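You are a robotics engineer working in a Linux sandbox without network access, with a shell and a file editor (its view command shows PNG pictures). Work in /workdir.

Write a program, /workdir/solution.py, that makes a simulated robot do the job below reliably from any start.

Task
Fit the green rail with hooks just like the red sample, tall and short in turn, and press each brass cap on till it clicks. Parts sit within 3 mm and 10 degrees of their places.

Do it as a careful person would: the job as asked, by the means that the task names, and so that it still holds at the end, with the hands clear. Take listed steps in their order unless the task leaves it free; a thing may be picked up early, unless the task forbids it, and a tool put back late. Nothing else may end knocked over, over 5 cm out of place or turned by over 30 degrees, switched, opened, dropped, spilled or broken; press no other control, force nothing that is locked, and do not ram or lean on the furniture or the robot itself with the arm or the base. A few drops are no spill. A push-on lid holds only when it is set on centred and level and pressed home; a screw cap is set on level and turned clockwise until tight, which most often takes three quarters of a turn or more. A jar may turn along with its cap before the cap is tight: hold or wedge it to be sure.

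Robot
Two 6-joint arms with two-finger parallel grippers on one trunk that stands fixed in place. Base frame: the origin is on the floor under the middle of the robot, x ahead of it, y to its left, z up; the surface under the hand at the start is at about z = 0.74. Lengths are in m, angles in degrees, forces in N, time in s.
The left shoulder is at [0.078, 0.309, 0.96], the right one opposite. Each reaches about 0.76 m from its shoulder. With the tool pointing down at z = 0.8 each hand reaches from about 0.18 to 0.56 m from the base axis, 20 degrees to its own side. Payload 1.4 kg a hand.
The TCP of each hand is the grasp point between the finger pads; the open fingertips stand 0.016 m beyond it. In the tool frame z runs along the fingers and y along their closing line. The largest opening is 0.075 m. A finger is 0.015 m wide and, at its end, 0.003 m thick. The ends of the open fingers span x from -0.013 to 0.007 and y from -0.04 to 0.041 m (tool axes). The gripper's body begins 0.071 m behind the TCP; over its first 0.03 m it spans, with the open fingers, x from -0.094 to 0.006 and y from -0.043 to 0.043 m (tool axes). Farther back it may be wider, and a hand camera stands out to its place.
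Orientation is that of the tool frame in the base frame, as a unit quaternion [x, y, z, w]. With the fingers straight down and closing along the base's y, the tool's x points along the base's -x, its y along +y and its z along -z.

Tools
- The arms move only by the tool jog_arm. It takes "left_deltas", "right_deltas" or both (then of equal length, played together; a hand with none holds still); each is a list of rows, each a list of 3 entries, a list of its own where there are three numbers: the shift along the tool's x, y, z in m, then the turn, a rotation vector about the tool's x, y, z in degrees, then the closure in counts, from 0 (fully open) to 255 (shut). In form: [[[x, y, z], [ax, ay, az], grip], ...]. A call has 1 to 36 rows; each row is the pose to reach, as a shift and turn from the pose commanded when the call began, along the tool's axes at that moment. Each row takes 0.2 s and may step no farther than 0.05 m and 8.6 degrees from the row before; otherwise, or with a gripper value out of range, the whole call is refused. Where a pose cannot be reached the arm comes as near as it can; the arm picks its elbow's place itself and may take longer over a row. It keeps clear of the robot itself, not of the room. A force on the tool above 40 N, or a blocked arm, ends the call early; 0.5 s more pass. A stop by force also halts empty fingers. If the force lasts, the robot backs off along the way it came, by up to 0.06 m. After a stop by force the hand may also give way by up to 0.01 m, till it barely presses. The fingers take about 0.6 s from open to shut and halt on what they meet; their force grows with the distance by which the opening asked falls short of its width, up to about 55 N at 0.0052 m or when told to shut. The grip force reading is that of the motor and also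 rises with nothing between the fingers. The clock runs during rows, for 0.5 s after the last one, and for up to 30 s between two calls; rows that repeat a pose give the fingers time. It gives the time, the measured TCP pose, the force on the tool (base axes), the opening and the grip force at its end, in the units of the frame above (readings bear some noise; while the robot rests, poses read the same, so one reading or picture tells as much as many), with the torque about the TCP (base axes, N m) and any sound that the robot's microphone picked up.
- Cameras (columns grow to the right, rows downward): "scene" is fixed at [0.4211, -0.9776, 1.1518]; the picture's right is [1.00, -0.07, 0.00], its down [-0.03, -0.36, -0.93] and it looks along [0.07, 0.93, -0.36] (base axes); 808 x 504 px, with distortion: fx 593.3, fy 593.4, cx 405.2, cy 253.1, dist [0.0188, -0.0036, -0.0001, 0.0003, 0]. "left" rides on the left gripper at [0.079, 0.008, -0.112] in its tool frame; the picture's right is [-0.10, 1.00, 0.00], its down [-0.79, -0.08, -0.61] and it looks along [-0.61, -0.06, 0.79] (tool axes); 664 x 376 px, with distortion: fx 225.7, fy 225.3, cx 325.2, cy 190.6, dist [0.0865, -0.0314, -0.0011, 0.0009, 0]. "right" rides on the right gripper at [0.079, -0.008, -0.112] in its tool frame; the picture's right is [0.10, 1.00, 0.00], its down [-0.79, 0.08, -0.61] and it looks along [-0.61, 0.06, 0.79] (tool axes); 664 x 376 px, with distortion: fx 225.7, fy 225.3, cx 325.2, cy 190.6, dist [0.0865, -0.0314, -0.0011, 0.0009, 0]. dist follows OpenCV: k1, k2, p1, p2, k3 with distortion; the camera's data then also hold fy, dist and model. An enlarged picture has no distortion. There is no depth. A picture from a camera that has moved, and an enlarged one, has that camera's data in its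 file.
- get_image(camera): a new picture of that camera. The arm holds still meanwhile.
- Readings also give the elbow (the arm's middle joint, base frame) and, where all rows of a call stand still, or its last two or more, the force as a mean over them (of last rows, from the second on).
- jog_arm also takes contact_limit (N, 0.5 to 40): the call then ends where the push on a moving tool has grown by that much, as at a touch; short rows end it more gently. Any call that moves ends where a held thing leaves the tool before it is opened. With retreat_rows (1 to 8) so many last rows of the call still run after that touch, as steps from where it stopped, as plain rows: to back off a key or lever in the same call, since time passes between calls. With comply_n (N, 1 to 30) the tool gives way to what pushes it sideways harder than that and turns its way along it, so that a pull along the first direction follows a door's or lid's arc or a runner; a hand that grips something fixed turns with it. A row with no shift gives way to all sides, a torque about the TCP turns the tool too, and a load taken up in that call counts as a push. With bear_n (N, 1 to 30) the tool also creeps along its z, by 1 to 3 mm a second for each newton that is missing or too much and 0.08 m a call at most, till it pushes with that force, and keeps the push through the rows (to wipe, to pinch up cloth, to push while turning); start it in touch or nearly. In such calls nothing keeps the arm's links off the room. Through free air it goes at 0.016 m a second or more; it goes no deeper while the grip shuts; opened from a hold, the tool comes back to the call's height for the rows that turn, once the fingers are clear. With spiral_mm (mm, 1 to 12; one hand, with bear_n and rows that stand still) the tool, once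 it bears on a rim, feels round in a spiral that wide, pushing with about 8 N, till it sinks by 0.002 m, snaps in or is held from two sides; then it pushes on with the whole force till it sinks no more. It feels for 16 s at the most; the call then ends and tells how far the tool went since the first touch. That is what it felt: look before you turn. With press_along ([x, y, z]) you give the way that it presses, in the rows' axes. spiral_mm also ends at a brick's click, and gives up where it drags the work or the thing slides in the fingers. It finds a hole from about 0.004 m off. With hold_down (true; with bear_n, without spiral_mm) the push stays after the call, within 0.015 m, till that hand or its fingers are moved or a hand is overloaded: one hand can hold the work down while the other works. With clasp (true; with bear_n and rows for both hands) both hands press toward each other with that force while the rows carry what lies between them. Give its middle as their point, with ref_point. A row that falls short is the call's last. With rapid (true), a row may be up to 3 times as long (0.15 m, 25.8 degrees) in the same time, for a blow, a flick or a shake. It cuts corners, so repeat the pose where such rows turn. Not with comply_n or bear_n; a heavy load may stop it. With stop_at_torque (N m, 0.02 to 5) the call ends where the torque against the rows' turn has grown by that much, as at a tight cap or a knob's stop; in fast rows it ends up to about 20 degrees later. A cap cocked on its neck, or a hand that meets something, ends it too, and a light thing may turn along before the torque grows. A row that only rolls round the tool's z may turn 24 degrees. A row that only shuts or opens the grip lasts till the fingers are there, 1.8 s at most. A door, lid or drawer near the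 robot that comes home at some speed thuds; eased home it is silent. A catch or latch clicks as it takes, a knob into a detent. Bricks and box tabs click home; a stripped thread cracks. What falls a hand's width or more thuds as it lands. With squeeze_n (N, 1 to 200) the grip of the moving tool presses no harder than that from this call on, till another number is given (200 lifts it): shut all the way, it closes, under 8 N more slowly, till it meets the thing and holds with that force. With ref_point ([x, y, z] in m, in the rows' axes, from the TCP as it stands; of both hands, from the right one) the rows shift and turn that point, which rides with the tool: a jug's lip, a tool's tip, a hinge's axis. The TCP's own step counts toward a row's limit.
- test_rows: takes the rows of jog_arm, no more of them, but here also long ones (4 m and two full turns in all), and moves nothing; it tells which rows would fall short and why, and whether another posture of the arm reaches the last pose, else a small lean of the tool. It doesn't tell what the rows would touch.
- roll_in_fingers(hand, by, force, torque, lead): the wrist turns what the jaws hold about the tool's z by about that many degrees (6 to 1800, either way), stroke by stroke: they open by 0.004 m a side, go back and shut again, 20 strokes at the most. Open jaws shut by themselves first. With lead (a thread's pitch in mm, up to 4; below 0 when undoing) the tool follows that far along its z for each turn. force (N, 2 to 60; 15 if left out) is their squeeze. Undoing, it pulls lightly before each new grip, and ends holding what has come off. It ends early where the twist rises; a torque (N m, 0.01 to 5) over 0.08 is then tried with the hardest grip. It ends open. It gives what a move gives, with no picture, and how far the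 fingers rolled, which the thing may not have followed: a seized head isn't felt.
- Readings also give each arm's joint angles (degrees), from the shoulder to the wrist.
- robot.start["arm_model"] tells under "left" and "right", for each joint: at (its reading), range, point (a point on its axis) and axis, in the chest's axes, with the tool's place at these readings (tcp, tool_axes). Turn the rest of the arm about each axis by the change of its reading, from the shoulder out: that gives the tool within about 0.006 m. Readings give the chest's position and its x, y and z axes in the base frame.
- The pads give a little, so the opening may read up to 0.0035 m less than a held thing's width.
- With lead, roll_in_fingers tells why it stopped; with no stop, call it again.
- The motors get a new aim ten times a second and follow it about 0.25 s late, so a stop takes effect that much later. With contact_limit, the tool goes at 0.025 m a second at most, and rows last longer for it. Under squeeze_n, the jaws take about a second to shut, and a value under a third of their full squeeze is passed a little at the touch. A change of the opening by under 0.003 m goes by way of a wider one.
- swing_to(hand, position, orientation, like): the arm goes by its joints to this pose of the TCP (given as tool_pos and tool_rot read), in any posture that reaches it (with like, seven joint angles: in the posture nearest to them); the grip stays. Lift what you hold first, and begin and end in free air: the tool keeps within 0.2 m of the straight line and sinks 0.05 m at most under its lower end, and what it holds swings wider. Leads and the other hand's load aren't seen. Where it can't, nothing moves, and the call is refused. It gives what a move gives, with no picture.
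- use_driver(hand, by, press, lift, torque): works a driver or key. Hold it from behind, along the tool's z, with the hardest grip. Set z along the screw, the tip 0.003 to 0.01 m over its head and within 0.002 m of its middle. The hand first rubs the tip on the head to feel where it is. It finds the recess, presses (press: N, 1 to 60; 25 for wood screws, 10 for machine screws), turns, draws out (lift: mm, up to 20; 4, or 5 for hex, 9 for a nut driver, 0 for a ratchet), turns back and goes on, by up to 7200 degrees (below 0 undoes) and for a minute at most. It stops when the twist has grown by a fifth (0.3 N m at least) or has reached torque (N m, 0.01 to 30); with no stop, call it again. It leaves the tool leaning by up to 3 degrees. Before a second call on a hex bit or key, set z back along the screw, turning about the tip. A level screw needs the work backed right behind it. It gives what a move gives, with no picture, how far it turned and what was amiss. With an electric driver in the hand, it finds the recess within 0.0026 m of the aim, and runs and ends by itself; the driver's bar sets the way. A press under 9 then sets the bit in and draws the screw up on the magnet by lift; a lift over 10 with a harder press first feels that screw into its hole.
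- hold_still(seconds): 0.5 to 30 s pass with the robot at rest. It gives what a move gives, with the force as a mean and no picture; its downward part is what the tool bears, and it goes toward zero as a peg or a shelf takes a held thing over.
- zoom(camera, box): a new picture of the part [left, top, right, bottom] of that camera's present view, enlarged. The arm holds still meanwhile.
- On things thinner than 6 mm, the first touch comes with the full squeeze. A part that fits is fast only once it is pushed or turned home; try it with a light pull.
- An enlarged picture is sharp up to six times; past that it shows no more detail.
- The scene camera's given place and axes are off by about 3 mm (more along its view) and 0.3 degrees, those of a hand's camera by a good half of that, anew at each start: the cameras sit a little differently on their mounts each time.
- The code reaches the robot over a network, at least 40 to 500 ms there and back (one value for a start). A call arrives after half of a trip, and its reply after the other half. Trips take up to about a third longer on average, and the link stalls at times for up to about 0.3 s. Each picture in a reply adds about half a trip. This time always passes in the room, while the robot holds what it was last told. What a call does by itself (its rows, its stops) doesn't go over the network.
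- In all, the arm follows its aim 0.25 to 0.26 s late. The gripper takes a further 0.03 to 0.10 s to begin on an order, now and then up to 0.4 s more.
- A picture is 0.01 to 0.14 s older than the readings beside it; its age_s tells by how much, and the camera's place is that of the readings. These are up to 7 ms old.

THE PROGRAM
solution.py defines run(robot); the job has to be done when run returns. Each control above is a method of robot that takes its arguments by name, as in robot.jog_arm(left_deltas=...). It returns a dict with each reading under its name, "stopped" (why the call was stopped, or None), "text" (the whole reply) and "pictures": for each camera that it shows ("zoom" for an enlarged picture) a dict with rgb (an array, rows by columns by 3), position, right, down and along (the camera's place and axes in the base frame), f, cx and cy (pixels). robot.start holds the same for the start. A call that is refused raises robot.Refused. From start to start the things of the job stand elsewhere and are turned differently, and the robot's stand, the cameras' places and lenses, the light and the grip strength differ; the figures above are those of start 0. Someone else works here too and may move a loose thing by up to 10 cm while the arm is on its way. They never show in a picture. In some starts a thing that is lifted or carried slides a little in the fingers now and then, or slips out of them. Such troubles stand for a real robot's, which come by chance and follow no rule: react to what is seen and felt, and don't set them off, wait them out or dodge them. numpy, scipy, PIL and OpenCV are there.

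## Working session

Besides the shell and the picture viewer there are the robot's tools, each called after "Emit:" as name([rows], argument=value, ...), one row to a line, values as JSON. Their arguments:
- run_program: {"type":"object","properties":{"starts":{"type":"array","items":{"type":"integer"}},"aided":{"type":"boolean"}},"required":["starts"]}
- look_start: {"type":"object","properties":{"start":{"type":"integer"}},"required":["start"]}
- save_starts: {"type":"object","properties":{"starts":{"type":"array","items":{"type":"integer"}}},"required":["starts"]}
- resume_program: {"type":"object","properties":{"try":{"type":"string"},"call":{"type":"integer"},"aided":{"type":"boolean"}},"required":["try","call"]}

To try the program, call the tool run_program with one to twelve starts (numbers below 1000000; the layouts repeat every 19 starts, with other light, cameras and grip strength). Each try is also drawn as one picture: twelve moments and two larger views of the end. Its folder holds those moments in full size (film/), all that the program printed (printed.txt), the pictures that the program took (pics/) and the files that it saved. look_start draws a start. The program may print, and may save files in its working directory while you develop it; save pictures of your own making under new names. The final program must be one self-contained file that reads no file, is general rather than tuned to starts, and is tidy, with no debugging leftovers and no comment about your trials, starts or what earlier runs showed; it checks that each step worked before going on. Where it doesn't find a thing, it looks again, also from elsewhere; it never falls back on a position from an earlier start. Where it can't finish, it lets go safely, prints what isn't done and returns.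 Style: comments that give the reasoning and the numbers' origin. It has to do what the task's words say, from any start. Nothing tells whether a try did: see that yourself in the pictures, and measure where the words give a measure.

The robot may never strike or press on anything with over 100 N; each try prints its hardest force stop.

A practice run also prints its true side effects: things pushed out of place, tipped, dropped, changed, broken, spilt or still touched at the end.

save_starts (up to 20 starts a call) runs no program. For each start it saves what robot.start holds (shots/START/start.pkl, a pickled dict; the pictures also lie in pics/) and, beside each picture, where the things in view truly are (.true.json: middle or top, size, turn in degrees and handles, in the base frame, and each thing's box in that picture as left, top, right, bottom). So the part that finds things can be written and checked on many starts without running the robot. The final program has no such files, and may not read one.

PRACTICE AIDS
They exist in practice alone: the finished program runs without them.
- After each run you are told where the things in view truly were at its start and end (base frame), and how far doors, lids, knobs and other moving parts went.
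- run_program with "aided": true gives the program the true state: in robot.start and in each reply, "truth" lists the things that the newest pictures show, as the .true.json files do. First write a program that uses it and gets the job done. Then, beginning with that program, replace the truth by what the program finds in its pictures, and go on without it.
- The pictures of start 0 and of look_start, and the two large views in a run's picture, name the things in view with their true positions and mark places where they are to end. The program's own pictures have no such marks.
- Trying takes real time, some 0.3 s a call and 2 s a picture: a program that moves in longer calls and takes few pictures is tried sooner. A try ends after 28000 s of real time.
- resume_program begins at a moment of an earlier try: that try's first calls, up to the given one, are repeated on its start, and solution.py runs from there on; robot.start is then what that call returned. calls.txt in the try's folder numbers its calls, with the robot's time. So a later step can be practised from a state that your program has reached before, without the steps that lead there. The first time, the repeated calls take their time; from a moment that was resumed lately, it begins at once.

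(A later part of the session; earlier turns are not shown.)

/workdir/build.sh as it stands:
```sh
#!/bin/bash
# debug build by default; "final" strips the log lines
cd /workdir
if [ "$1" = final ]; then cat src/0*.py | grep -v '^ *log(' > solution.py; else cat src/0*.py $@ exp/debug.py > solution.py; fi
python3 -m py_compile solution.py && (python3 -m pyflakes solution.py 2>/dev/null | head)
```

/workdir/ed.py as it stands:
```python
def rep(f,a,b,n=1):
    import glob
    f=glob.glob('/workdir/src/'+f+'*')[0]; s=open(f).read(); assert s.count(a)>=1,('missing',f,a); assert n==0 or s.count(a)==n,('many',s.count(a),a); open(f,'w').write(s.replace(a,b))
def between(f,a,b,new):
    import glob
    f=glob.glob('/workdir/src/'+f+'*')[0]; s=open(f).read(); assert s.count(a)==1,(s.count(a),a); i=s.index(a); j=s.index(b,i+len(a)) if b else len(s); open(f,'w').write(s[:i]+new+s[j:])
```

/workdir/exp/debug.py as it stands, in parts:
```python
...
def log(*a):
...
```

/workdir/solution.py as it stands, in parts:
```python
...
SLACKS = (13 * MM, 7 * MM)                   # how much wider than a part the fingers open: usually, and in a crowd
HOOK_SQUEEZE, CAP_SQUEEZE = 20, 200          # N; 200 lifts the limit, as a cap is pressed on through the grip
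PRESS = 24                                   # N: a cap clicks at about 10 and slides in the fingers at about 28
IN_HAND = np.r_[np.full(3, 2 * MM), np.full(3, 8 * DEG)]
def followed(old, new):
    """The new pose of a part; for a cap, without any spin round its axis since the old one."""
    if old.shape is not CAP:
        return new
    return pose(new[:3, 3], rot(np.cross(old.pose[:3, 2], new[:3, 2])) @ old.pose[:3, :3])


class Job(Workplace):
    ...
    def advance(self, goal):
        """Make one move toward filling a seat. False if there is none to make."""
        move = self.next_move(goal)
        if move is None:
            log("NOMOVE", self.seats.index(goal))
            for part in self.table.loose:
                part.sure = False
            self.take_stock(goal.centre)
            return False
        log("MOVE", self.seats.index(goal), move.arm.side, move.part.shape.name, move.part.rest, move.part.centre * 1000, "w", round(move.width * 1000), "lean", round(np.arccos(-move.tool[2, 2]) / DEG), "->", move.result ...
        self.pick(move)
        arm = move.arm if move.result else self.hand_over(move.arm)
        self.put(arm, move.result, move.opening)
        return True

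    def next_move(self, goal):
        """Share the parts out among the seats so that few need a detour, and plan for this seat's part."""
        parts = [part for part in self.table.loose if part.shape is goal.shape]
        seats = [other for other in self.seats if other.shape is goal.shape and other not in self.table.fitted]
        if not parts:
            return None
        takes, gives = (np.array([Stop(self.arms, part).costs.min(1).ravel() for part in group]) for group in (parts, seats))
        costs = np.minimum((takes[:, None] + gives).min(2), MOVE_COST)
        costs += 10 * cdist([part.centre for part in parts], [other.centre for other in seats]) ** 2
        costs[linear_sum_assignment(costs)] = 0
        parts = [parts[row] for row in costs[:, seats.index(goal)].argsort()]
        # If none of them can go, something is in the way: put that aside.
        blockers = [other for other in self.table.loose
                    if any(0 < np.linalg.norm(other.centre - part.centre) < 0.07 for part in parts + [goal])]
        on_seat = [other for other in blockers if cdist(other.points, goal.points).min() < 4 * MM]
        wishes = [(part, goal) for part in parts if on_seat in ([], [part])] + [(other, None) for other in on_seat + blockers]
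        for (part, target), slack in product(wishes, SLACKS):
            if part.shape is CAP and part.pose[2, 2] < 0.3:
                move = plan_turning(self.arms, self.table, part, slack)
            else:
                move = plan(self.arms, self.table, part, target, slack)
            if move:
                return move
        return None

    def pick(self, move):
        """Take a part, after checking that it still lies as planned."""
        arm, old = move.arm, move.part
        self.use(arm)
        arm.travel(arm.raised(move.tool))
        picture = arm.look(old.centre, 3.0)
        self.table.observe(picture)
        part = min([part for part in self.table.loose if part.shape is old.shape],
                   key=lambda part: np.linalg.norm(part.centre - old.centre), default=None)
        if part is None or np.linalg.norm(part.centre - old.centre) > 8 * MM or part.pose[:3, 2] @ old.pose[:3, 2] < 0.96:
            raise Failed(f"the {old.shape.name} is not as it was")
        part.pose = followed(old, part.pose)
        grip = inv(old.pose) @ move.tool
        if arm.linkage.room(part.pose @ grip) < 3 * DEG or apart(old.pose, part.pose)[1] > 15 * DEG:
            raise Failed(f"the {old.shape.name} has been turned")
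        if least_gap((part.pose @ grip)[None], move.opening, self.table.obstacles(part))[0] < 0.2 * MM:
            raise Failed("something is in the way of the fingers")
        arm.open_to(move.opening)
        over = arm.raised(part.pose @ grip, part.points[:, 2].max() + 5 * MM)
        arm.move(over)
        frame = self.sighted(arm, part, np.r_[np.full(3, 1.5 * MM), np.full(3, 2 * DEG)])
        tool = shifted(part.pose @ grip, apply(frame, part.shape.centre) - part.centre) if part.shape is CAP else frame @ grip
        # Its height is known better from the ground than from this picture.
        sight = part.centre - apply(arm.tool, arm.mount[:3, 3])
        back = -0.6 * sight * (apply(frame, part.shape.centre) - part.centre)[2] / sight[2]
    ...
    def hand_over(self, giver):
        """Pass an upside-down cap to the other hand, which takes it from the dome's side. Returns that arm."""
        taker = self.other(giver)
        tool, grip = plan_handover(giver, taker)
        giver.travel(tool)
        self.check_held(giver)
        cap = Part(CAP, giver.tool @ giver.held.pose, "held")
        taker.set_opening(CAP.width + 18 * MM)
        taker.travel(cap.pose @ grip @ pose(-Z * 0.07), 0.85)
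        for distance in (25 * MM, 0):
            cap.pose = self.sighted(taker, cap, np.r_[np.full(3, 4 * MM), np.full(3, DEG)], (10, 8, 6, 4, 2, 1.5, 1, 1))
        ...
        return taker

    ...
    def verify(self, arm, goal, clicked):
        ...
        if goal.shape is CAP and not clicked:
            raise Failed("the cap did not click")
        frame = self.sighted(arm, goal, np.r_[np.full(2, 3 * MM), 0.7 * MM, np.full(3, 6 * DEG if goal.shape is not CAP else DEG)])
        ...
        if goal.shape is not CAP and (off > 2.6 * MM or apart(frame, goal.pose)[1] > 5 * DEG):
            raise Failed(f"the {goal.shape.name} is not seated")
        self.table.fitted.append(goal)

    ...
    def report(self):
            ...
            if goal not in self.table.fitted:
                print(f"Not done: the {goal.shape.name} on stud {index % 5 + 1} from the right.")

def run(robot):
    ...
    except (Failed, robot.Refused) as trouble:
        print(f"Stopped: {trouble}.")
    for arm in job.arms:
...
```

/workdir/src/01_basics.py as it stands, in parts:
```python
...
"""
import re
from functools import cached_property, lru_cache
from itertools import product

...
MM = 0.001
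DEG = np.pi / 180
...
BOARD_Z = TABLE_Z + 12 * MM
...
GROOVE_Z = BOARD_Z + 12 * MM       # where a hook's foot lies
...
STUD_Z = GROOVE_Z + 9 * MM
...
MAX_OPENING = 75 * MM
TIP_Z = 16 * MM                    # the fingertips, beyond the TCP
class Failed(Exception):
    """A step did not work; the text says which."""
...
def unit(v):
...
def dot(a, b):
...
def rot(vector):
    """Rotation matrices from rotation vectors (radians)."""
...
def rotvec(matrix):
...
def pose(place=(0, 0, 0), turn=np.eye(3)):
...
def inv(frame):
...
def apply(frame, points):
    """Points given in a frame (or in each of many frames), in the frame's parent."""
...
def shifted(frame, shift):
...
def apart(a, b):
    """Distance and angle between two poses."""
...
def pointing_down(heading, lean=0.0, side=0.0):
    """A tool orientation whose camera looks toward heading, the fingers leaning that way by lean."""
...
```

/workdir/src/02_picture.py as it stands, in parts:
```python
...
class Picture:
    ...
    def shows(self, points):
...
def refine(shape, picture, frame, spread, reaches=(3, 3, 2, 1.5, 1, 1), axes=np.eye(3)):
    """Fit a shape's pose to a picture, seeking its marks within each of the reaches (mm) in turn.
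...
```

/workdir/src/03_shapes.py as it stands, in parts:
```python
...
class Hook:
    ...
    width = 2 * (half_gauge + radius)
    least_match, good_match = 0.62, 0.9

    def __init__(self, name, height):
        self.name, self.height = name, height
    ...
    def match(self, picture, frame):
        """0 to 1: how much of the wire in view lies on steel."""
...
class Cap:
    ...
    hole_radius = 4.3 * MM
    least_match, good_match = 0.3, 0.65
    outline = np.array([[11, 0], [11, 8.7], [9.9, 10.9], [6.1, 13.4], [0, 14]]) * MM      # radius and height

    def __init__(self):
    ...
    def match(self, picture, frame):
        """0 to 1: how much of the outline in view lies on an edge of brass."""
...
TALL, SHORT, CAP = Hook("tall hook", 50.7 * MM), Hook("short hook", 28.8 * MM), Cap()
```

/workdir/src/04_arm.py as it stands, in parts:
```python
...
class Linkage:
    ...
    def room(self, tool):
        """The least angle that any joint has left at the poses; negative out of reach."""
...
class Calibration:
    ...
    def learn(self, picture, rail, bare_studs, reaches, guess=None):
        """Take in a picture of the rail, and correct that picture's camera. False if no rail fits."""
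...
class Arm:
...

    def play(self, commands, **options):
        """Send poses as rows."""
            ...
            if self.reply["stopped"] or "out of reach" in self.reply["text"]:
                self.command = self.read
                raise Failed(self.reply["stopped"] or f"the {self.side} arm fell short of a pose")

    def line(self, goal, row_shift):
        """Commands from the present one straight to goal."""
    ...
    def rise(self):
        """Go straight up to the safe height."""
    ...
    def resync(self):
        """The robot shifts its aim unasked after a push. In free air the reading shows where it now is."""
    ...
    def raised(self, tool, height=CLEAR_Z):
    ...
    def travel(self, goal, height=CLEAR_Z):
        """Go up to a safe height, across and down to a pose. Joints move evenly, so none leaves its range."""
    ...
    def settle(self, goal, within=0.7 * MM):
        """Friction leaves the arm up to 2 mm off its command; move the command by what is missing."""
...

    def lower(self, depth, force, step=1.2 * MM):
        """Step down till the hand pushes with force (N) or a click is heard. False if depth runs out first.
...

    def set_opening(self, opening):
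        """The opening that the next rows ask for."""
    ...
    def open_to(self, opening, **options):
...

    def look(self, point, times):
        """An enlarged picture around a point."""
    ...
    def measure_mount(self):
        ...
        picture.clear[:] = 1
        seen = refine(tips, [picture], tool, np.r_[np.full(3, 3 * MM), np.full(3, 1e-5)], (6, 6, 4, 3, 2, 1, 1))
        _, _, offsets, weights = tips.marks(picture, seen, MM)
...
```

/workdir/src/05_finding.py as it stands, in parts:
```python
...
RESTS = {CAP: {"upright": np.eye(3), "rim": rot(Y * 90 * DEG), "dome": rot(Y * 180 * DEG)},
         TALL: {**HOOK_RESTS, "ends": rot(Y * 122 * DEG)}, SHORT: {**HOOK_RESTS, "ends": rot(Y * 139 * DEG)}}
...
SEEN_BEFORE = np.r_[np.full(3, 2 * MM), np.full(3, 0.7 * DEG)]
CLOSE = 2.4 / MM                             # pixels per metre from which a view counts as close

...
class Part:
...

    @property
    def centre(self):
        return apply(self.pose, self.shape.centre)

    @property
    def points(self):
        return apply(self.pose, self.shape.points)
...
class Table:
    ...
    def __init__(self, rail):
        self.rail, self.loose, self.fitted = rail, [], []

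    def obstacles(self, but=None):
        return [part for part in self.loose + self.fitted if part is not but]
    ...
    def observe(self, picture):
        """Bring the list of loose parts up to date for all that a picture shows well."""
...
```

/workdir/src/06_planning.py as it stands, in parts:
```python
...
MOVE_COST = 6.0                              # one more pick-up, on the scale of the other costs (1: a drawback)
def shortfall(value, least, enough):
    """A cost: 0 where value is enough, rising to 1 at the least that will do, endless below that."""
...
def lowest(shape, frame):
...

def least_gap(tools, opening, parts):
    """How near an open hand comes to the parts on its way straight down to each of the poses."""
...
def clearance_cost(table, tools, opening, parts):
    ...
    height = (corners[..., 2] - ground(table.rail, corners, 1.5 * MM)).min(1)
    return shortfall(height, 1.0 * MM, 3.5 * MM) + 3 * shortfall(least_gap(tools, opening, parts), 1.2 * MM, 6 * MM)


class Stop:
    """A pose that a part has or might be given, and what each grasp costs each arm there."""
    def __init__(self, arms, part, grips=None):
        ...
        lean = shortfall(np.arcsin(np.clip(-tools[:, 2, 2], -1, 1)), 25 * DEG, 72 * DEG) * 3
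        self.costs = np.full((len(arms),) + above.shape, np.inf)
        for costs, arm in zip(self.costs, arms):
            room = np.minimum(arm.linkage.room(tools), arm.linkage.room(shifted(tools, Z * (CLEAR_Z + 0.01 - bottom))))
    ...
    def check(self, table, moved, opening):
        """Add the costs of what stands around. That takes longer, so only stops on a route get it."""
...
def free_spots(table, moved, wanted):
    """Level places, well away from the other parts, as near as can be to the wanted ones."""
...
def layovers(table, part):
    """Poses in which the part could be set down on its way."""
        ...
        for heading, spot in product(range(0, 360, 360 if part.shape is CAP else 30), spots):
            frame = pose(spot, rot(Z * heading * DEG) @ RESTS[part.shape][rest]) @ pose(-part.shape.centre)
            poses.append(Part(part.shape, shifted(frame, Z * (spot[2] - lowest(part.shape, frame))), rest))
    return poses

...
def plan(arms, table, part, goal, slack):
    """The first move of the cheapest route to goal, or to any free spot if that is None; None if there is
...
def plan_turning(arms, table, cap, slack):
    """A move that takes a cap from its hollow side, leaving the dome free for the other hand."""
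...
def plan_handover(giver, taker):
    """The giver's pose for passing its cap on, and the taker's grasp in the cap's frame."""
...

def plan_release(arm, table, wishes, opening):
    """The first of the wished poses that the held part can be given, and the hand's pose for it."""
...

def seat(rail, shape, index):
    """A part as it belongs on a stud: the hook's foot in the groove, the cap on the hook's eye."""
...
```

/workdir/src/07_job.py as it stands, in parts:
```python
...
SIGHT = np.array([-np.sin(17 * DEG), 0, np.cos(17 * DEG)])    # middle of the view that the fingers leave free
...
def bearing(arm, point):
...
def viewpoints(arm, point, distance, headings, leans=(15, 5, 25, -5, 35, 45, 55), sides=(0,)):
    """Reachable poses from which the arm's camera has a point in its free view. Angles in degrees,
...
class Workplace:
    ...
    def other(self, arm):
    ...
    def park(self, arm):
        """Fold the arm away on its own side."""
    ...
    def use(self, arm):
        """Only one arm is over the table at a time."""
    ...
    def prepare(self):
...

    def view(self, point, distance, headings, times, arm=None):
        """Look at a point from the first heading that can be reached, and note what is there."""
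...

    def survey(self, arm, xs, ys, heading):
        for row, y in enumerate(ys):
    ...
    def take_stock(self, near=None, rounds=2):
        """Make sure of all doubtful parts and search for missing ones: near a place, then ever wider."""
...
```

View /workdir/pics/m.png

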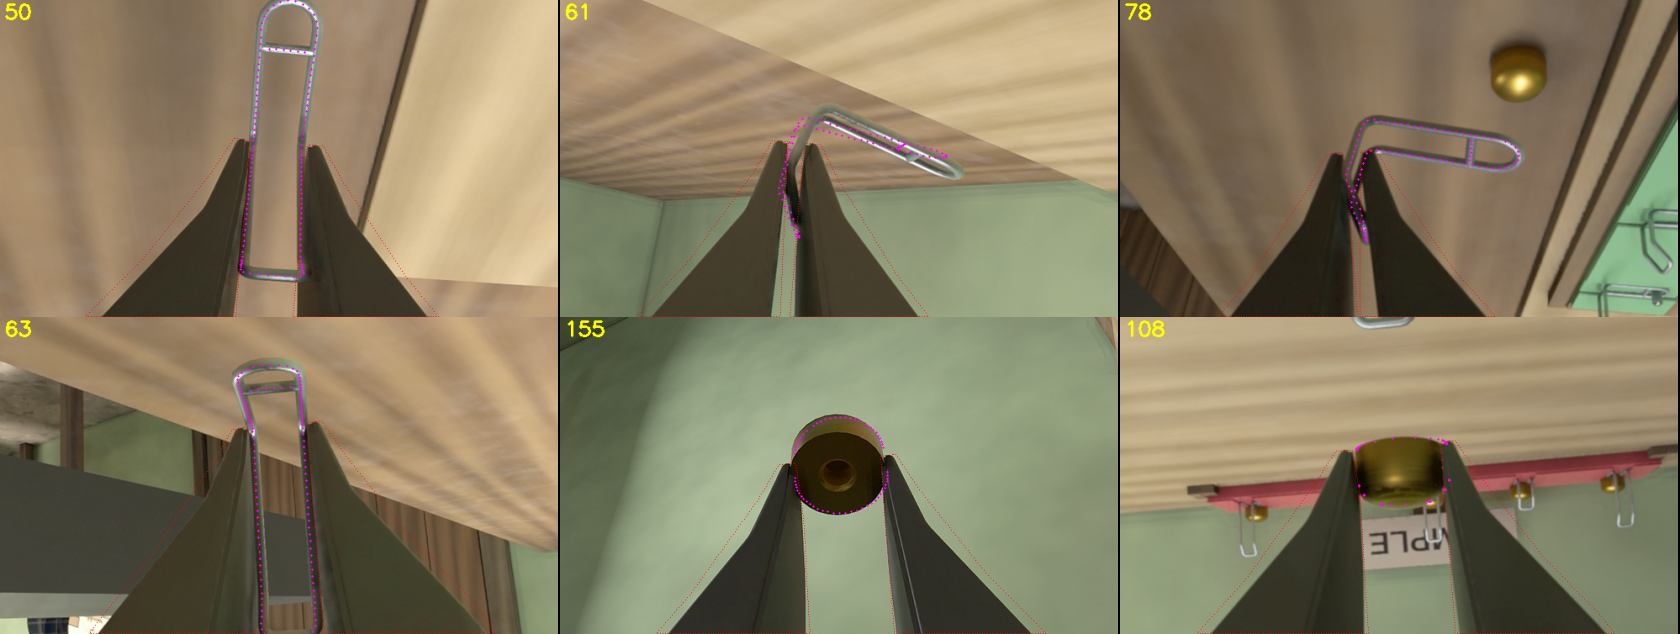

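```bash
cd /workdir && export OMP_NUM_THREADS=1 && cat > src/08_handling.py <<'EOF'
# ---------------------------------------------------------------- handling

SLACKS = (13 * MM, 7 * MM)                   # how much wider than a part the fingers open: usually, and in a crowd
HOOK_SQUEEZE, CAP_SQUEEZE = 20, 200          # N; 200 lifts the limit, as a cap is pressed on through the grip
TOUCH, PRESS = 3, 24                         # N; a cap clicks at about 10 and slides in the fingers at about 28
ATTEMPTS = 14                                # moves for one seat, with detours and mishaps, before it is given up

# How far a pose may be off before a fit; for a held part in the tool's axes, where it slides in x and z.
AS_PLANNED = np.r_[np.full(3, 1.5 * MM), np.full(3, 2 * DEG)]
AS_GRIPPED = np.r_[np.full(3, 0.6 * MM), np.full(3, 1 * DEG)]
AFTER_SLIDE = np.r_[np.array([6, 2, 6]) * MM, np.array([8, 15, 8]) * DEG]
IN_OTHER_HAND = np.r_[np.full(3, 4 * MM), np.full(3, DEG)]
ON_STUD = np.r_[np.array([3, 3, 0.7]) * MM, np.full(3, 6 * DEG)]
WIDE = (10, 8, 6, 4, 3, 2, 1.5, 1, 1)


def followed(old, new):
    """The new pose of a part; for a cap, without any spin round its axis since the old one."""
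    if old.shape is not CAP:
        return new
    return pose(new[:3, 3], rot(np.cross(old.pose[:3, 2], new[:3, 2])) @ old.pose[:3, :3])


def sighted(picture, part, spread, reaches=WIDE[3:], axes=np.eye(3)):
    """A part that is about where it is thought to be, as a picture shows it."""
    seen = Part(part.shape, followed(part, refine(part.shape, picture, part.pose, spread, reaches, axes)), part.rest)
    seen.match = part.shape.match(picture, seen.pose)
    log("   sighted", picture, part, seen.pose, seen.match)
    return seen


def merged(picture, part, seen):
    """The pose as seen, but at the mean of both distances: its size tells that no better than was known."""
    sight = unit(part.centre - picture.camera[:3, 3])
    return shifted(seen.pose, sight * dot(part.centre - seen.centre, sight) / 2)


class Job(Workplace):
    upset = False                            # whether a mishap has yet to be cleared up

    def run(self):
        self.prepare()
        self.take_stock()
        attempts = dict.fromkeys(self.seats, 0)
        while True:
            # The hooks go on in their order along the rail, and then a cap on each.
            todo = [goal for goal in self.seats if goal not in self.table.fitted and attempts[goal] < ATTEMPTS
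                    and (goal.shape is not CAP or self.hook_under(goal) in self.table.fitted)]
            if not todo:
                return
            attempts[todo[0]] += 1
            try:
                if self.upset:
                    self.recover()
                    attempts[todo[0]] -= 1
                elif not self.advance(todo[0]):
                    attempts[todo[0]] += 4
            except (Failed, self.robot.Refused) as trouble:
                log("TROUBLE", trouble)
                print(f"Trying again: {trouble}.")
                self.table.mishaps.append(self.busy.tool)
                self.upset = True

    def hook_under(self, cap):
        return self.seats[self.seats.index(cap) - 5]

    def advance(self, goal):
        """Make one move toward filling a seat. False if there is none to make."""
        move = self.next_move(goal)
        if move is None:
            log("NOMOVE", self.seats.index(goal))
            for part in self.table.loose:
                part.sure = False
            self.take_stock(goal.centre)
            return False
        log("MOVE", self.seats.index(goal), move.arm.side, move.part.shape.name, move.part.rest, move.part.centre * 1000, "w", round(move.width * 1000), "lean", round(np.arccos(-move.tool[2, 2]) / DEG), "->", move.result and move.result.rest, move.result and move.result.centre * 1000)
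        self.pick(move)
        if move.result is goal:
            self.fit(move.arm, goal, move.opening)
        else:
            arm = move.arm if move.result else self.hand_over(move.arm)
            self.take_stock(self.set_down(arm, move.result))
        return True

    def next_move(self, goal):
        """Share the parts out among the seats so that few need a detour, and plan for this seat's part."""
        parts = [part for part in self.table.loose if part.shape is goal.shape]
        seats = [other for other in self.seats if other.shape is goal.shape and other not in self.table.fitted]
        if not parts:
            return None
        takes, gives = (np.array([Stop(self.arms, part).costs.min(1).ravel() for part in group])
                        for group in (parts, seats))
        costs = np.minimum((takes[:, None] + gives).min(2), MOVE_COST)
        costs += 10 * cdist([part.centre for part in parts], [other.centre for other in seats]) ** 2
        costs[linear_sum_assignment(costs)] = 0
        parts = [parts[row] for row in costs[:, seats.index(goal)].argsort()]
        # If none of them can go, something is in the way: put that aside.
        blockers = [other for other in self.table.loose
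                    if any(0 < np.linalg.norm(other.centre - part.centre) < 0.07 for part in parts + [goal])]
        on_seat = [other for other in blockers if cdist(other.points, goal.points).min() < 4 * MM]
        wishes = [(part, goal) for part in parts if on_seat in ([], [part])]
        for (part, target), slack in product(wishes + [(other, None) for other in on_seat + blockers], SLACKS):
            if part.shape is CAP and part.pose[2, 2] < 0.3:
                move = plan_turning(self.arms, self.table, part, slack)
            else:
                move = plan(self.arms, self.table, part, target, slack)
            if move:
                return move
        return None

    def pick(self, move):
        """Take a part, after checking that it still lies as planned."""
        arm, old = move.arm, move.part
        self.use(arm)
        arm.travel(arm.raised(move.tool))
        self.table.observe(arm.look(old.centre, 3.0))
        part = min([part for part in self.table.loose if part.shape is old.shape],
                   key=lambda part: np.linalg.norm(part.centre - old.centre), default=None)
        if not part or np.linalg.norm(part.centre - old.centre) > 8 * MM or part.pose[:3, 2] @ old.pose[:3, 2] < 0.96:
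            raise Failed(f"the {old.shape.name} is not as it was")
        part.pose = followed(old, part.pose)
        grip = inv(old.pose) @ move.tool
        if arm.linkage.room(part.pose @ grip) < 3 * DEG or apart(old.pose, part.pose)[1] > 15 * DEG:
            raise Failed(f"the {old.shape.name} has been turned")
        if least_gap((part.pose @ grip)[None], move.opening, self.table.obstacles(part))[0] < 0.2 * MM:
            raise Failed("something is in the way of the fingers")
        arm.open_to(move.opening)
        over = arm.raised(part.pose @ grip, part.points[:, 2].max() + 5 * MM)
        arm.move(over)
        picture = arm.look(part.centre, 3.2)
        seen = sighted(picture, part, AS_PLANNED)
        if seen.match < STILL_THERE:
            raise Failed(f"the {part.shape.name} has been moved")
        seen.pose = merged(picture, part, seen)
        # A cap's round outline tells little of its tilt, so that is kept.
        frame = shifted(part.pose, seen.centre - part.centre) if part.shape is CAP else seen.pose
        tool = frame @ grip
        arm.settle(shifted(tool, Z * (over - tool)[2, 3]), 1.2 * MM)
        arm.move(tool, 0.008)
        arm.settle(tool)
        self.table.loose.remove(part)
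        arm.take(part.shape, frame, move.width, tool)
        arm.rise()
        arm.check_grip()

    @staticmethod
    def check_held(arm):
        """Measure how the part lies in the fingers. False if it has slid, or if that is unclear."""
        arm.check_grip()
        part = arm.carried
        picture = arm.look(part.centre, 3.2)
        firm = sighted(picture, part, AS_GRIPPED, WIDE[5:], arm.tool[:3, :3])
        slid = sighted(picture, part, AFTER_SLIDE, WIDE, arm.tool[:3, :3])
        moved = slid.match > max(firm.match + 0.07, 0.55) and np.linalg.norm(slid.points - part.points, axis=1).max() > 3 * MM
        arm.held.pose = inv(arm.tool) @ (slid.pose if moved else merged(picture, part, firm))
        log("   SLID" if moved else "   firm" if firm.match > STILL_THERE else "   UNCLEAR")
        return not moved and firm.match > STILL_THERE

    def hand_over(self, giver):
        """Pass an upside-down cap to the other hand, which takes it from the dome's side. Returns that arm."""
        taker = self.other(giver)
        tool, grip = plan_handover(giver, taker)
        giver.travel(tool)
        self.check_held(giver)
        cap = giver.carried
        taker.set_opening(CAP.width + 18 * MM)
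        taker.travel(cap.pose @ grip @ pose(-Z * 0.07), 0.85)
        for distance in (25 * MM, 0):
            cap = sighted(taker.look(cap.centre, 3.2), cap, IN_OTHER_HAND, WIDE)
            if cap.match < CAP.least_match:
                raise Failed("the cap is not to be seen in the other hand")
            taker.move(cap.pose @ grip @ pose(-Z * distance), 0.008)
        taker.settle(cap.pose @ grip)
        taker.take(CAP, cap.pose, CAP.width, cap.pose @ grip)
        self.busy = taker
        self.withdraw(giver)
        self.check_held(taker)
        return taker

    def withdraw(self, arm):
        """Take an arm out of the way; from the other hand's cap it first backs off along its fingers."""
        if apart(arm.tool, self.other(arm).tool)[0] < 0.1:
            arm.held = None
            arm.open_to(CAP.width + 18 * MM)
            arm.move(arm.tool @ pose(-Z * 0.06), 0.01)
        self.park(arm)

    def set_down(self, arm, wish=None):
        """Set the held part down as wished or, if it has slid too far for that, on any free spot. Returns the place."""
        for attempt in range(4):
            wish, tool = plan_set_down(arm, self.table, wish)
            if attempt and apart(arm.tool, arm.raised(tool))[0] < 0.03:
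                break
            arm.travel(arm.raised(tool))
            self.check_held(arm)
        arm.move(shifted(tool, Z * 13 * MM))
        arm.lower(26 * MM, TOUCH, blind=6 * MM)
        arm.let_go(wish.shape.width + SLACKS[0])
        self.table.loose.append(wish)
        self.table.observe(arm.look(wish.centre, 3.0))
        return wish.centre

    def fit(self, arm, goal, opening):
        """Put the held part on its stud, and check that it is home."""
        arm.travel(arm.raised(release_pose(arm, self.table, goal, opening)))
        picture = arm.look(goal.centre, 2.0)
        arm.calibration.learn(picture, self.rail, self.bare_studs, (4, 3, 2, 2))
        if not self.check_held(arm):
            raise Failed(f"the {goal.shape.name} has slid in the fingers")
        tool = release_pose(arm, self.table, goal, opening)
        if goal.shape is CAP:
            hook = self.hook_under(goal)
            if picture.shows(hook.points).mean() > 0.5 and sighted(picture, hook, AS_PLANNED).match < 0.25:
                raise Failed("the hook has left its stud")
            self.press_on(arm, tool)
            arm.let_go(opening)
        else:
            self.line_up(arm, tool)
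            arm.lower(17 * MM, TOUCH, blind=STUD_Z - GROOVE_Z)
            arm.let_go(opening)
            if not (self.is_seated(arm, goal) or self.recheck(goal)):
                raise Failed(f"the {goal.shape.name} is not seated")
        self.table.fitted.append(goal)

    @staticmethod
    def line_up(arm, tool):
        """Come to rest with a hook 4 mm over the stud's tip, a cap 6; from there on only the height changes."""
        over = shifted(tool, Z * (STUD_Z - GROOVE_Z + 4 * MM))
        arm.move(over)
        arm.resync()
        arm.settle(over, 0.6 * MM)
        log("   over", (arm.tool - over)[:3, 3] * 1000, arm.look(arm.carried.centre, 3.2), arm.carried)

    def press_on(self, arm, tool):
        """Lower the held cap onto its stud and press till it clicks."""
        # Its distance from the camera is what is known worst. So if it lands on the stud's tip,
        # which is 6.6 mm over its seat, try that way to and fro by about the hole's catch.
        away = unit((tool[:3, :3] @ SIGHT) * [1, 1, 0])
        clicks = arm.clicks
        for last, offset in enumerate((0, -2.5 * MM, 2.5 * MM, 0), -3):
            self.line_up(arm, shifted(tool, away * offset))
            arm.lower(17 * MM, TOUCH, 1.5 * MM, blind=3 * MM)
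            if last == 0 or arm.clicks > clicks or (arm.tool - tool)[2, 3] < 4.5 * MM:
                break
            log("   HIGH", (arm.tool - tool)[2, 3] * 1000)
        if arm.clicks == clicks:
            arm.lower(14 * MM, PRESS, 2 * MM)
        if arm.clicks == clicks:
            raise Failed("the cap did not click")
        arm.lower(2 * MM, PRESS, 2 * MM)

    @staticmethod
    def is_seated(arm, hook):
        seen = sighted(arm.look(hook.centre, 3.2), hook, ON_STUD)
        # The task allows 3 mm and 10 degrees; a wire that rests on the groove's edge tilts a hook by 7.
        in_place = np.linalg.norm(seen.centre - hook.centre) < 2.6 * MM and apart(seen.pose, hook.pose)[1] < 5 * DEG
        return in_place and seen.match > hook.shape.least_match

    def recheck(self, hook):
        """Whether a hook is seen to be seated from any of three sides."""
        arms = (self.aim(hook.centre, 0.235, [heading]) for heading in (-40, 40, 0))
        return any(arm and self.is_seated(arm, hook) for arm in arms)

    def empty_hands(self):
        """Set down what is still held, and lift the hands clear."""
        arm = self.busy
        self.withdraw(self.other(arm))
        if arm.held:
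            arm.rise()
            self.set_down(arm)
        else:
            arm.let_go(arm.opening + 8 * MM)

    def recover(self):
        """After a mishap: empty hands, and a fresh look at all that it may have upset."""
        place = apply(self.table.mishaps[-1], Z * TIP_Z) * [1, 1, 0] + Z * BOARD_Z
        self.empty_hands()
        for hook, cap in zip(self.seats, self.seats[5:]):
            loose = hook in self.table.fitted and cap not in self.table.fitted
            if loose and np.linalg.norm(hook.centre - place) < 0.07 and not self.recheck(hook):
                self.table.fitted.remove(hook)
        self.view(place, 0.26, [0], 2.2, self.busy)
        self.take_stock(place)
        self.upset = False

    def finish(self):
        """Leave the hands empty and clear, and tell what is not done."""
        for _ in range(3):
            try:
                if self.busy:
                    self.empty_hands()
                    self.park(self.busy)
                break
            except (Failed, self.robot.Refused) as trouble:
                print(f"While clearing the hands: {trouble}.")
        if not self.seats:
            print("Not done: no part is fitted.")
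        for index, goal in enumerate(self.seats):
            if goal not in self.table.fitted:
                print(f"Not done: the {goal.shape.name} on stud {index % 5 + 1} from the right.")


def run(robot):
    job = Job(robot)
    try:
        job.run()
    except (Failed, robot.Refused) as trouble:
        print(f"Stopped: {trouble}.")
    job.finish()
EOF
cat > e.py <<'EOF'
from ed import *
rep('08','''HOOK_SQUEEZE, CAP_SQUEEZE = 20, 200          # N; 200 lifts the limit, as a cap is pressed on through the grip
''','')
rep('03','''    least_match, good_match = 0.62, 0.9
''','''    least_match, good_match = 0.62, 0.9
    squeeze = 20                             # N: ample for a few grams of wire
''')
rep('03','''    least_match, good_match = 0.3, 0.65
''','''    least_match, good_match = 0.3, 0.65
    squeeze = 200                            # no limit, as it is pressed on through the grip
''')
rep('05','''CLOSE = 2.4''','''STILL_THERE = 0.4                            # least match of a part at its known pose, even in deep shade
CLOSE = 2.4''')
rep('05','''        self.rail, self.loose, self.fitted = rail, [], []
''','''        self.rail, self.loose, self.fitted = rail, [], []
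        self.mishaps = []                    # the hand's pose wherever a step went wrong
''')
rep('04','refine(tips, [picture],','refine(tips, picture,')
rep('04','''                self.command = self.read
                raise Failed(self.reply["stopped"] or''','''                self.command = self.read
                if "left the tool" in self.reply["text"]:
                    self.held = None
                raise Failed(self.reply["stopped"] or''')
between('04','    def lower(self','    def set_opening','''    def lower(self, depth, force, step=1.2 * MM, blind=0.0):
        """Go down by blind, then in steps till the hand pushes with force (N) or a click is heard.
        False if depth runs out first. Friction can feign a small force or lag, so it takes both, or a clear lag."""
        if blind:
            self.play(self.line(shifted(self.command, -Z * blind), 3 * MM))
        push, lag, clicks = self.push, (self.read - self.command)[2, 3], self.clicks
        for _ in range(int(np.ceil((depth - blind) / step))):
            self.play([shifted(self.command, -Z * step)])
            behind = (self.read - self.command)[2, 3] - lag
            log("      lower", round(apply(self.tool, Z * TIP_Z)[2] * 1000, 1), round(behind * 1000, 1), round(self.push - push, 1))
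            if self.clicks > clicks or behind > (MM if self.push - push > force else 4 * MM + force / self.STIFFNESS):
                return True
        return False

''')
rep('04','''    def look(self, point, times):''','''    def take(self, shape, frame, width, aim):
        """Close the fingers on a part. They centre it, so across them it lies as it would have at the aim."""
        self.open_to(0, squeeze_n=shape.squeeze)
        self.play([self.command])
        log("   shut", round(self.opening * 1000, 1), round(width * 1000, 1), "miss", (self.tool - aim)[:3, 3] * 1000)
        # The pads give by up to 3.5 mm.
        if not max(width - 4.5 * MM, 0.8 * MM) < self.opening < width + 3 * MM:
            raise Failed(f"the fingers missed the {shape.name}")
        held = inv(self.tool) @ frame
        held[1, 3] = (inv(aim) @ frame)[1, 3]
        self.held, self.gripped = Part(shape, held, "held"), self.opening

    def check_grip(self):
        if self.opening < min(self.gripped / 2, 1.5 * MM):
            self.held = None
            raise Failed("a part has slipped out of the fingers")

    def let_go(self, opening):
        """Open just enough, go straight up, and open wide."""
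        self.held = None
        self.open_to(max(opening, self.opening))
        self.rise()
        self.open_to(MAX_OPENING)

    def look(self, point, times):''')
rep('04','''    def play(self, commands, **options):''','''    @property
    def carried(self):
        """The held part, with its pose in the base frame."""
        return Part(self.held.shape, self.tool @ self.held.pose, "held")

    def play(self, commands, **options):''')
between('07','    def view(self','    def survey','''    def aim(self, point, distance, headings, arm=None):
        """Turn a camera on a point from the first heading that can be reached. Returns its arm, or None."""
        arm = arm or self.arms[int(point[1] < 0)]
        tools = viewpoints(arm, point, distance, headings)
        if not len(tools):
            return None
        self.use(arm)
        arm.travel(tools[0])
        return arm

    def view(self, point, distance, headings, times, arm=None):
        """Look at a point and note what is there."""
        arm = self.aim(point, distance, headings, arm)
        if arm:
            self.table.observe(arm.look(point, times))

''')
between('06','def plan_release','def seat(','''def release_pose(arm, table, wish, opening, lift=3 * MM):
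    """The hand's pose that gives the held part a wished one. The fingers may reach lower than the part by lift."""
    stop = Stop([arm], Part(wish.shape, shifted(wish.pose, Z * lift), wish.rest), inv(arm.held.pose)[None])
    stop.check(table, None, opening)
    if np.isinf(stop.costs.min()):
        raise Failed(f"the {wish.shape.name} cannot be set down as it is held")
    return shifted(stop.tool(0, 0), -Z * lift)


def plan_set_down(arm, table, wish):
    """A pose for the held part, and the hand's for it: as wished, else upright nearby, else just as it hangs."""
    part = arm.carried
    spots = sorted(layovers(table, part), key=lambda spot: (spot.rest != "upright", np.linalg.norm(spot.centre - part.centre)))
    for spot in free_spots(table, None, np.array([[0.42, arm.sign * 0.3]])):
        frames = [pose(turn=pointing_down(bearing(arm, spot), lean * DEG)) @ arm.held.pose for lean in (5, 25, 45)]
        spots += [Part(part.shape, stood_at(part.shape, frame[:3, :3], spot), "leaning") for frame in frames]
    for lift, spot in product((3 * MM, 20 * MM), ([wish] if wish else []) + spots):
        with suppress(Failed):
            return spot, release_pose(arm, table, spot, part.shape.width + 20 * MM, lift)
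    raise Failed(f"there is no place to set the {part.shape.name} down")


''')
rep('01','import re\n','import re\nfrom contextlib import suppress\n')
rep('06','''            frame = pose(spot, rot(Z * heading * DEG) @ RESTS[part.shape][rest]) @ pose(-part.shape.centre)
            poses.append(Part(part.shape, shifted(frame, Z * (spot[2] - lowest(part.shape, frame))), rest))
''','''            turn = rot(Z * heading * DEG) @ RESTS[part.shape][rest]
            poses.append(Part(part.shape, stood_at(part.shape, turn, spot), rest))
''')
rep('06','''def least_gap(''','''def stood_at(shape, turn, spot):
    """The pose with a given turn that has the shape's middle over a spot and its lowest point at that height."""
    frame = pose(spot - turn @ shape.centre, turn)
    return shifted(frame, Z * (spot[2] - lowest(shape, frame)))


def least_gap(''')
rep('06','''    return shortfall(height, 1.0 * MM, 3.5 * MM) + 3 * shortfall(least_gap(tools, opening, parts), 1.2 * MM, 6 * MM)
''','''    costs = shortfall(height, 1.0 * MM, 3.5 * MM) + 3 * shortfall(least_gap(tools, opening, parts), 1.2 * MM, 6 * MM)
    # What went wrong at one pose of the hand may do so again, so another one gains with each mishap.
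    for tool in table.mishaps:
        near = np.linalg.norm((tools - tool)[:, :2, 3], axis=1) < 0.025
        costs += 2 * (near & (np.linalg.norm(rotvec(inv(tool) @ tools), axis=1) < 25 * DEG))
    return costs
''')
rep('06','''        self.costs = np.full((len(arms),) + above.shape, np.inf)
''','''        if part.rest == "fitted":
            # The flatter the camera looks past the fingertips, the more its doubt of distance lies sideways.
            dip = np.arcsin(-tools[:, 2, :3] @ unit(Z * TIP_Z - arms[0].mount[:3, 3] * [1, 0, 1]))
            lean += 8 * shortfall(dip, 18 * DEG, 55 * DEG)
        self.costs = np.full((len(arms),) + above.shape, np.inf)
''')
EOF
python3 e.py && ./build.sh && cat plantest.py | head -30
```

```text
exec(open('/workdir/dev.py').read())
from alltruth import truth
SH={'tall wire hook':TALL,'short wire hook':SHORT,'brass dome cap':CAP}
def world(s):
    d=pickle.load(open(f'shots/{s}/start.pkl','rb')); r=Fake(); r.start=d
    arms=[Arm(r,'left'),Arm(r,'right')]; sh=d['pictures']['scene']
    T={(o['name'],tuple(o['centre'])):o for o in truth(s)+truth(s+19)}.values()
    t=[o['centre'] for o in T if o['name']=='green rail']
    rail=pose([*t[0][:2],0]) if t else pose([0.453,0.05,0])
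    tb=Table(rail)
    for o in T:
        if o['name'] in SH:
            shp=SH[o['name']]; rest='upright'
            if o['tilt']>20: rest='dome' if shp is CAP else ('back' if s==12 else 'right side')
            if shp is CAP and o['tilt']<60: rest='upright'
            R=rot(Z*(o['yaw']+90)*DEG)@RESTS[shp][rest]
            mid=(shp.points.max(0)+shp.points.min(0))/2
            f=pose(o['centre'],R)@pose(-mid); f=shifted(f,Z*(ground(rail,apply(f,shp.points)).max()-lowest(shp,f)))
            tb.loose.append(Part(shp,f,rest,[]))
    return arms,tb
def desc(m):
    f=lambda t:f"lean{np.arccos(-t[2,2])/DEG:.0f} room{m.arm.linkage.room(t)/DEG:.0f}"
    return f"[{m.arm.side[0]} w{m.width*1000:.0f} tip{apply(inv(m.part.pose)@m.pick,Z*TIP_Z)[2]*1000:.0f} {f(m.pick)} -> {f(m.place)} {m.result.rest} {(m.result.centre[:2]*100).round()}]"
if __name__=='__main__':
  print([len(grasps(s)[0]) for s in (TALL,SHORT,CAP)])
  for s in map(int,sys.argv[1:]):
    arms,tb=world(s); print('layout',s,tb.rail[:2,3])
    for shp,idx in ((TALL,(0,2,4)),(SHORT,(1,3)),(CAP,range(5))):
        for i,p in zip(idx,sorted([p for p in tb.loose if p.shape is shp],key=lambda p:p.centre[1])):
            g=seat(tb.rail,shp,i); t=time.time(); ms=plan(arms,tb,p,g,13*MM)
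```

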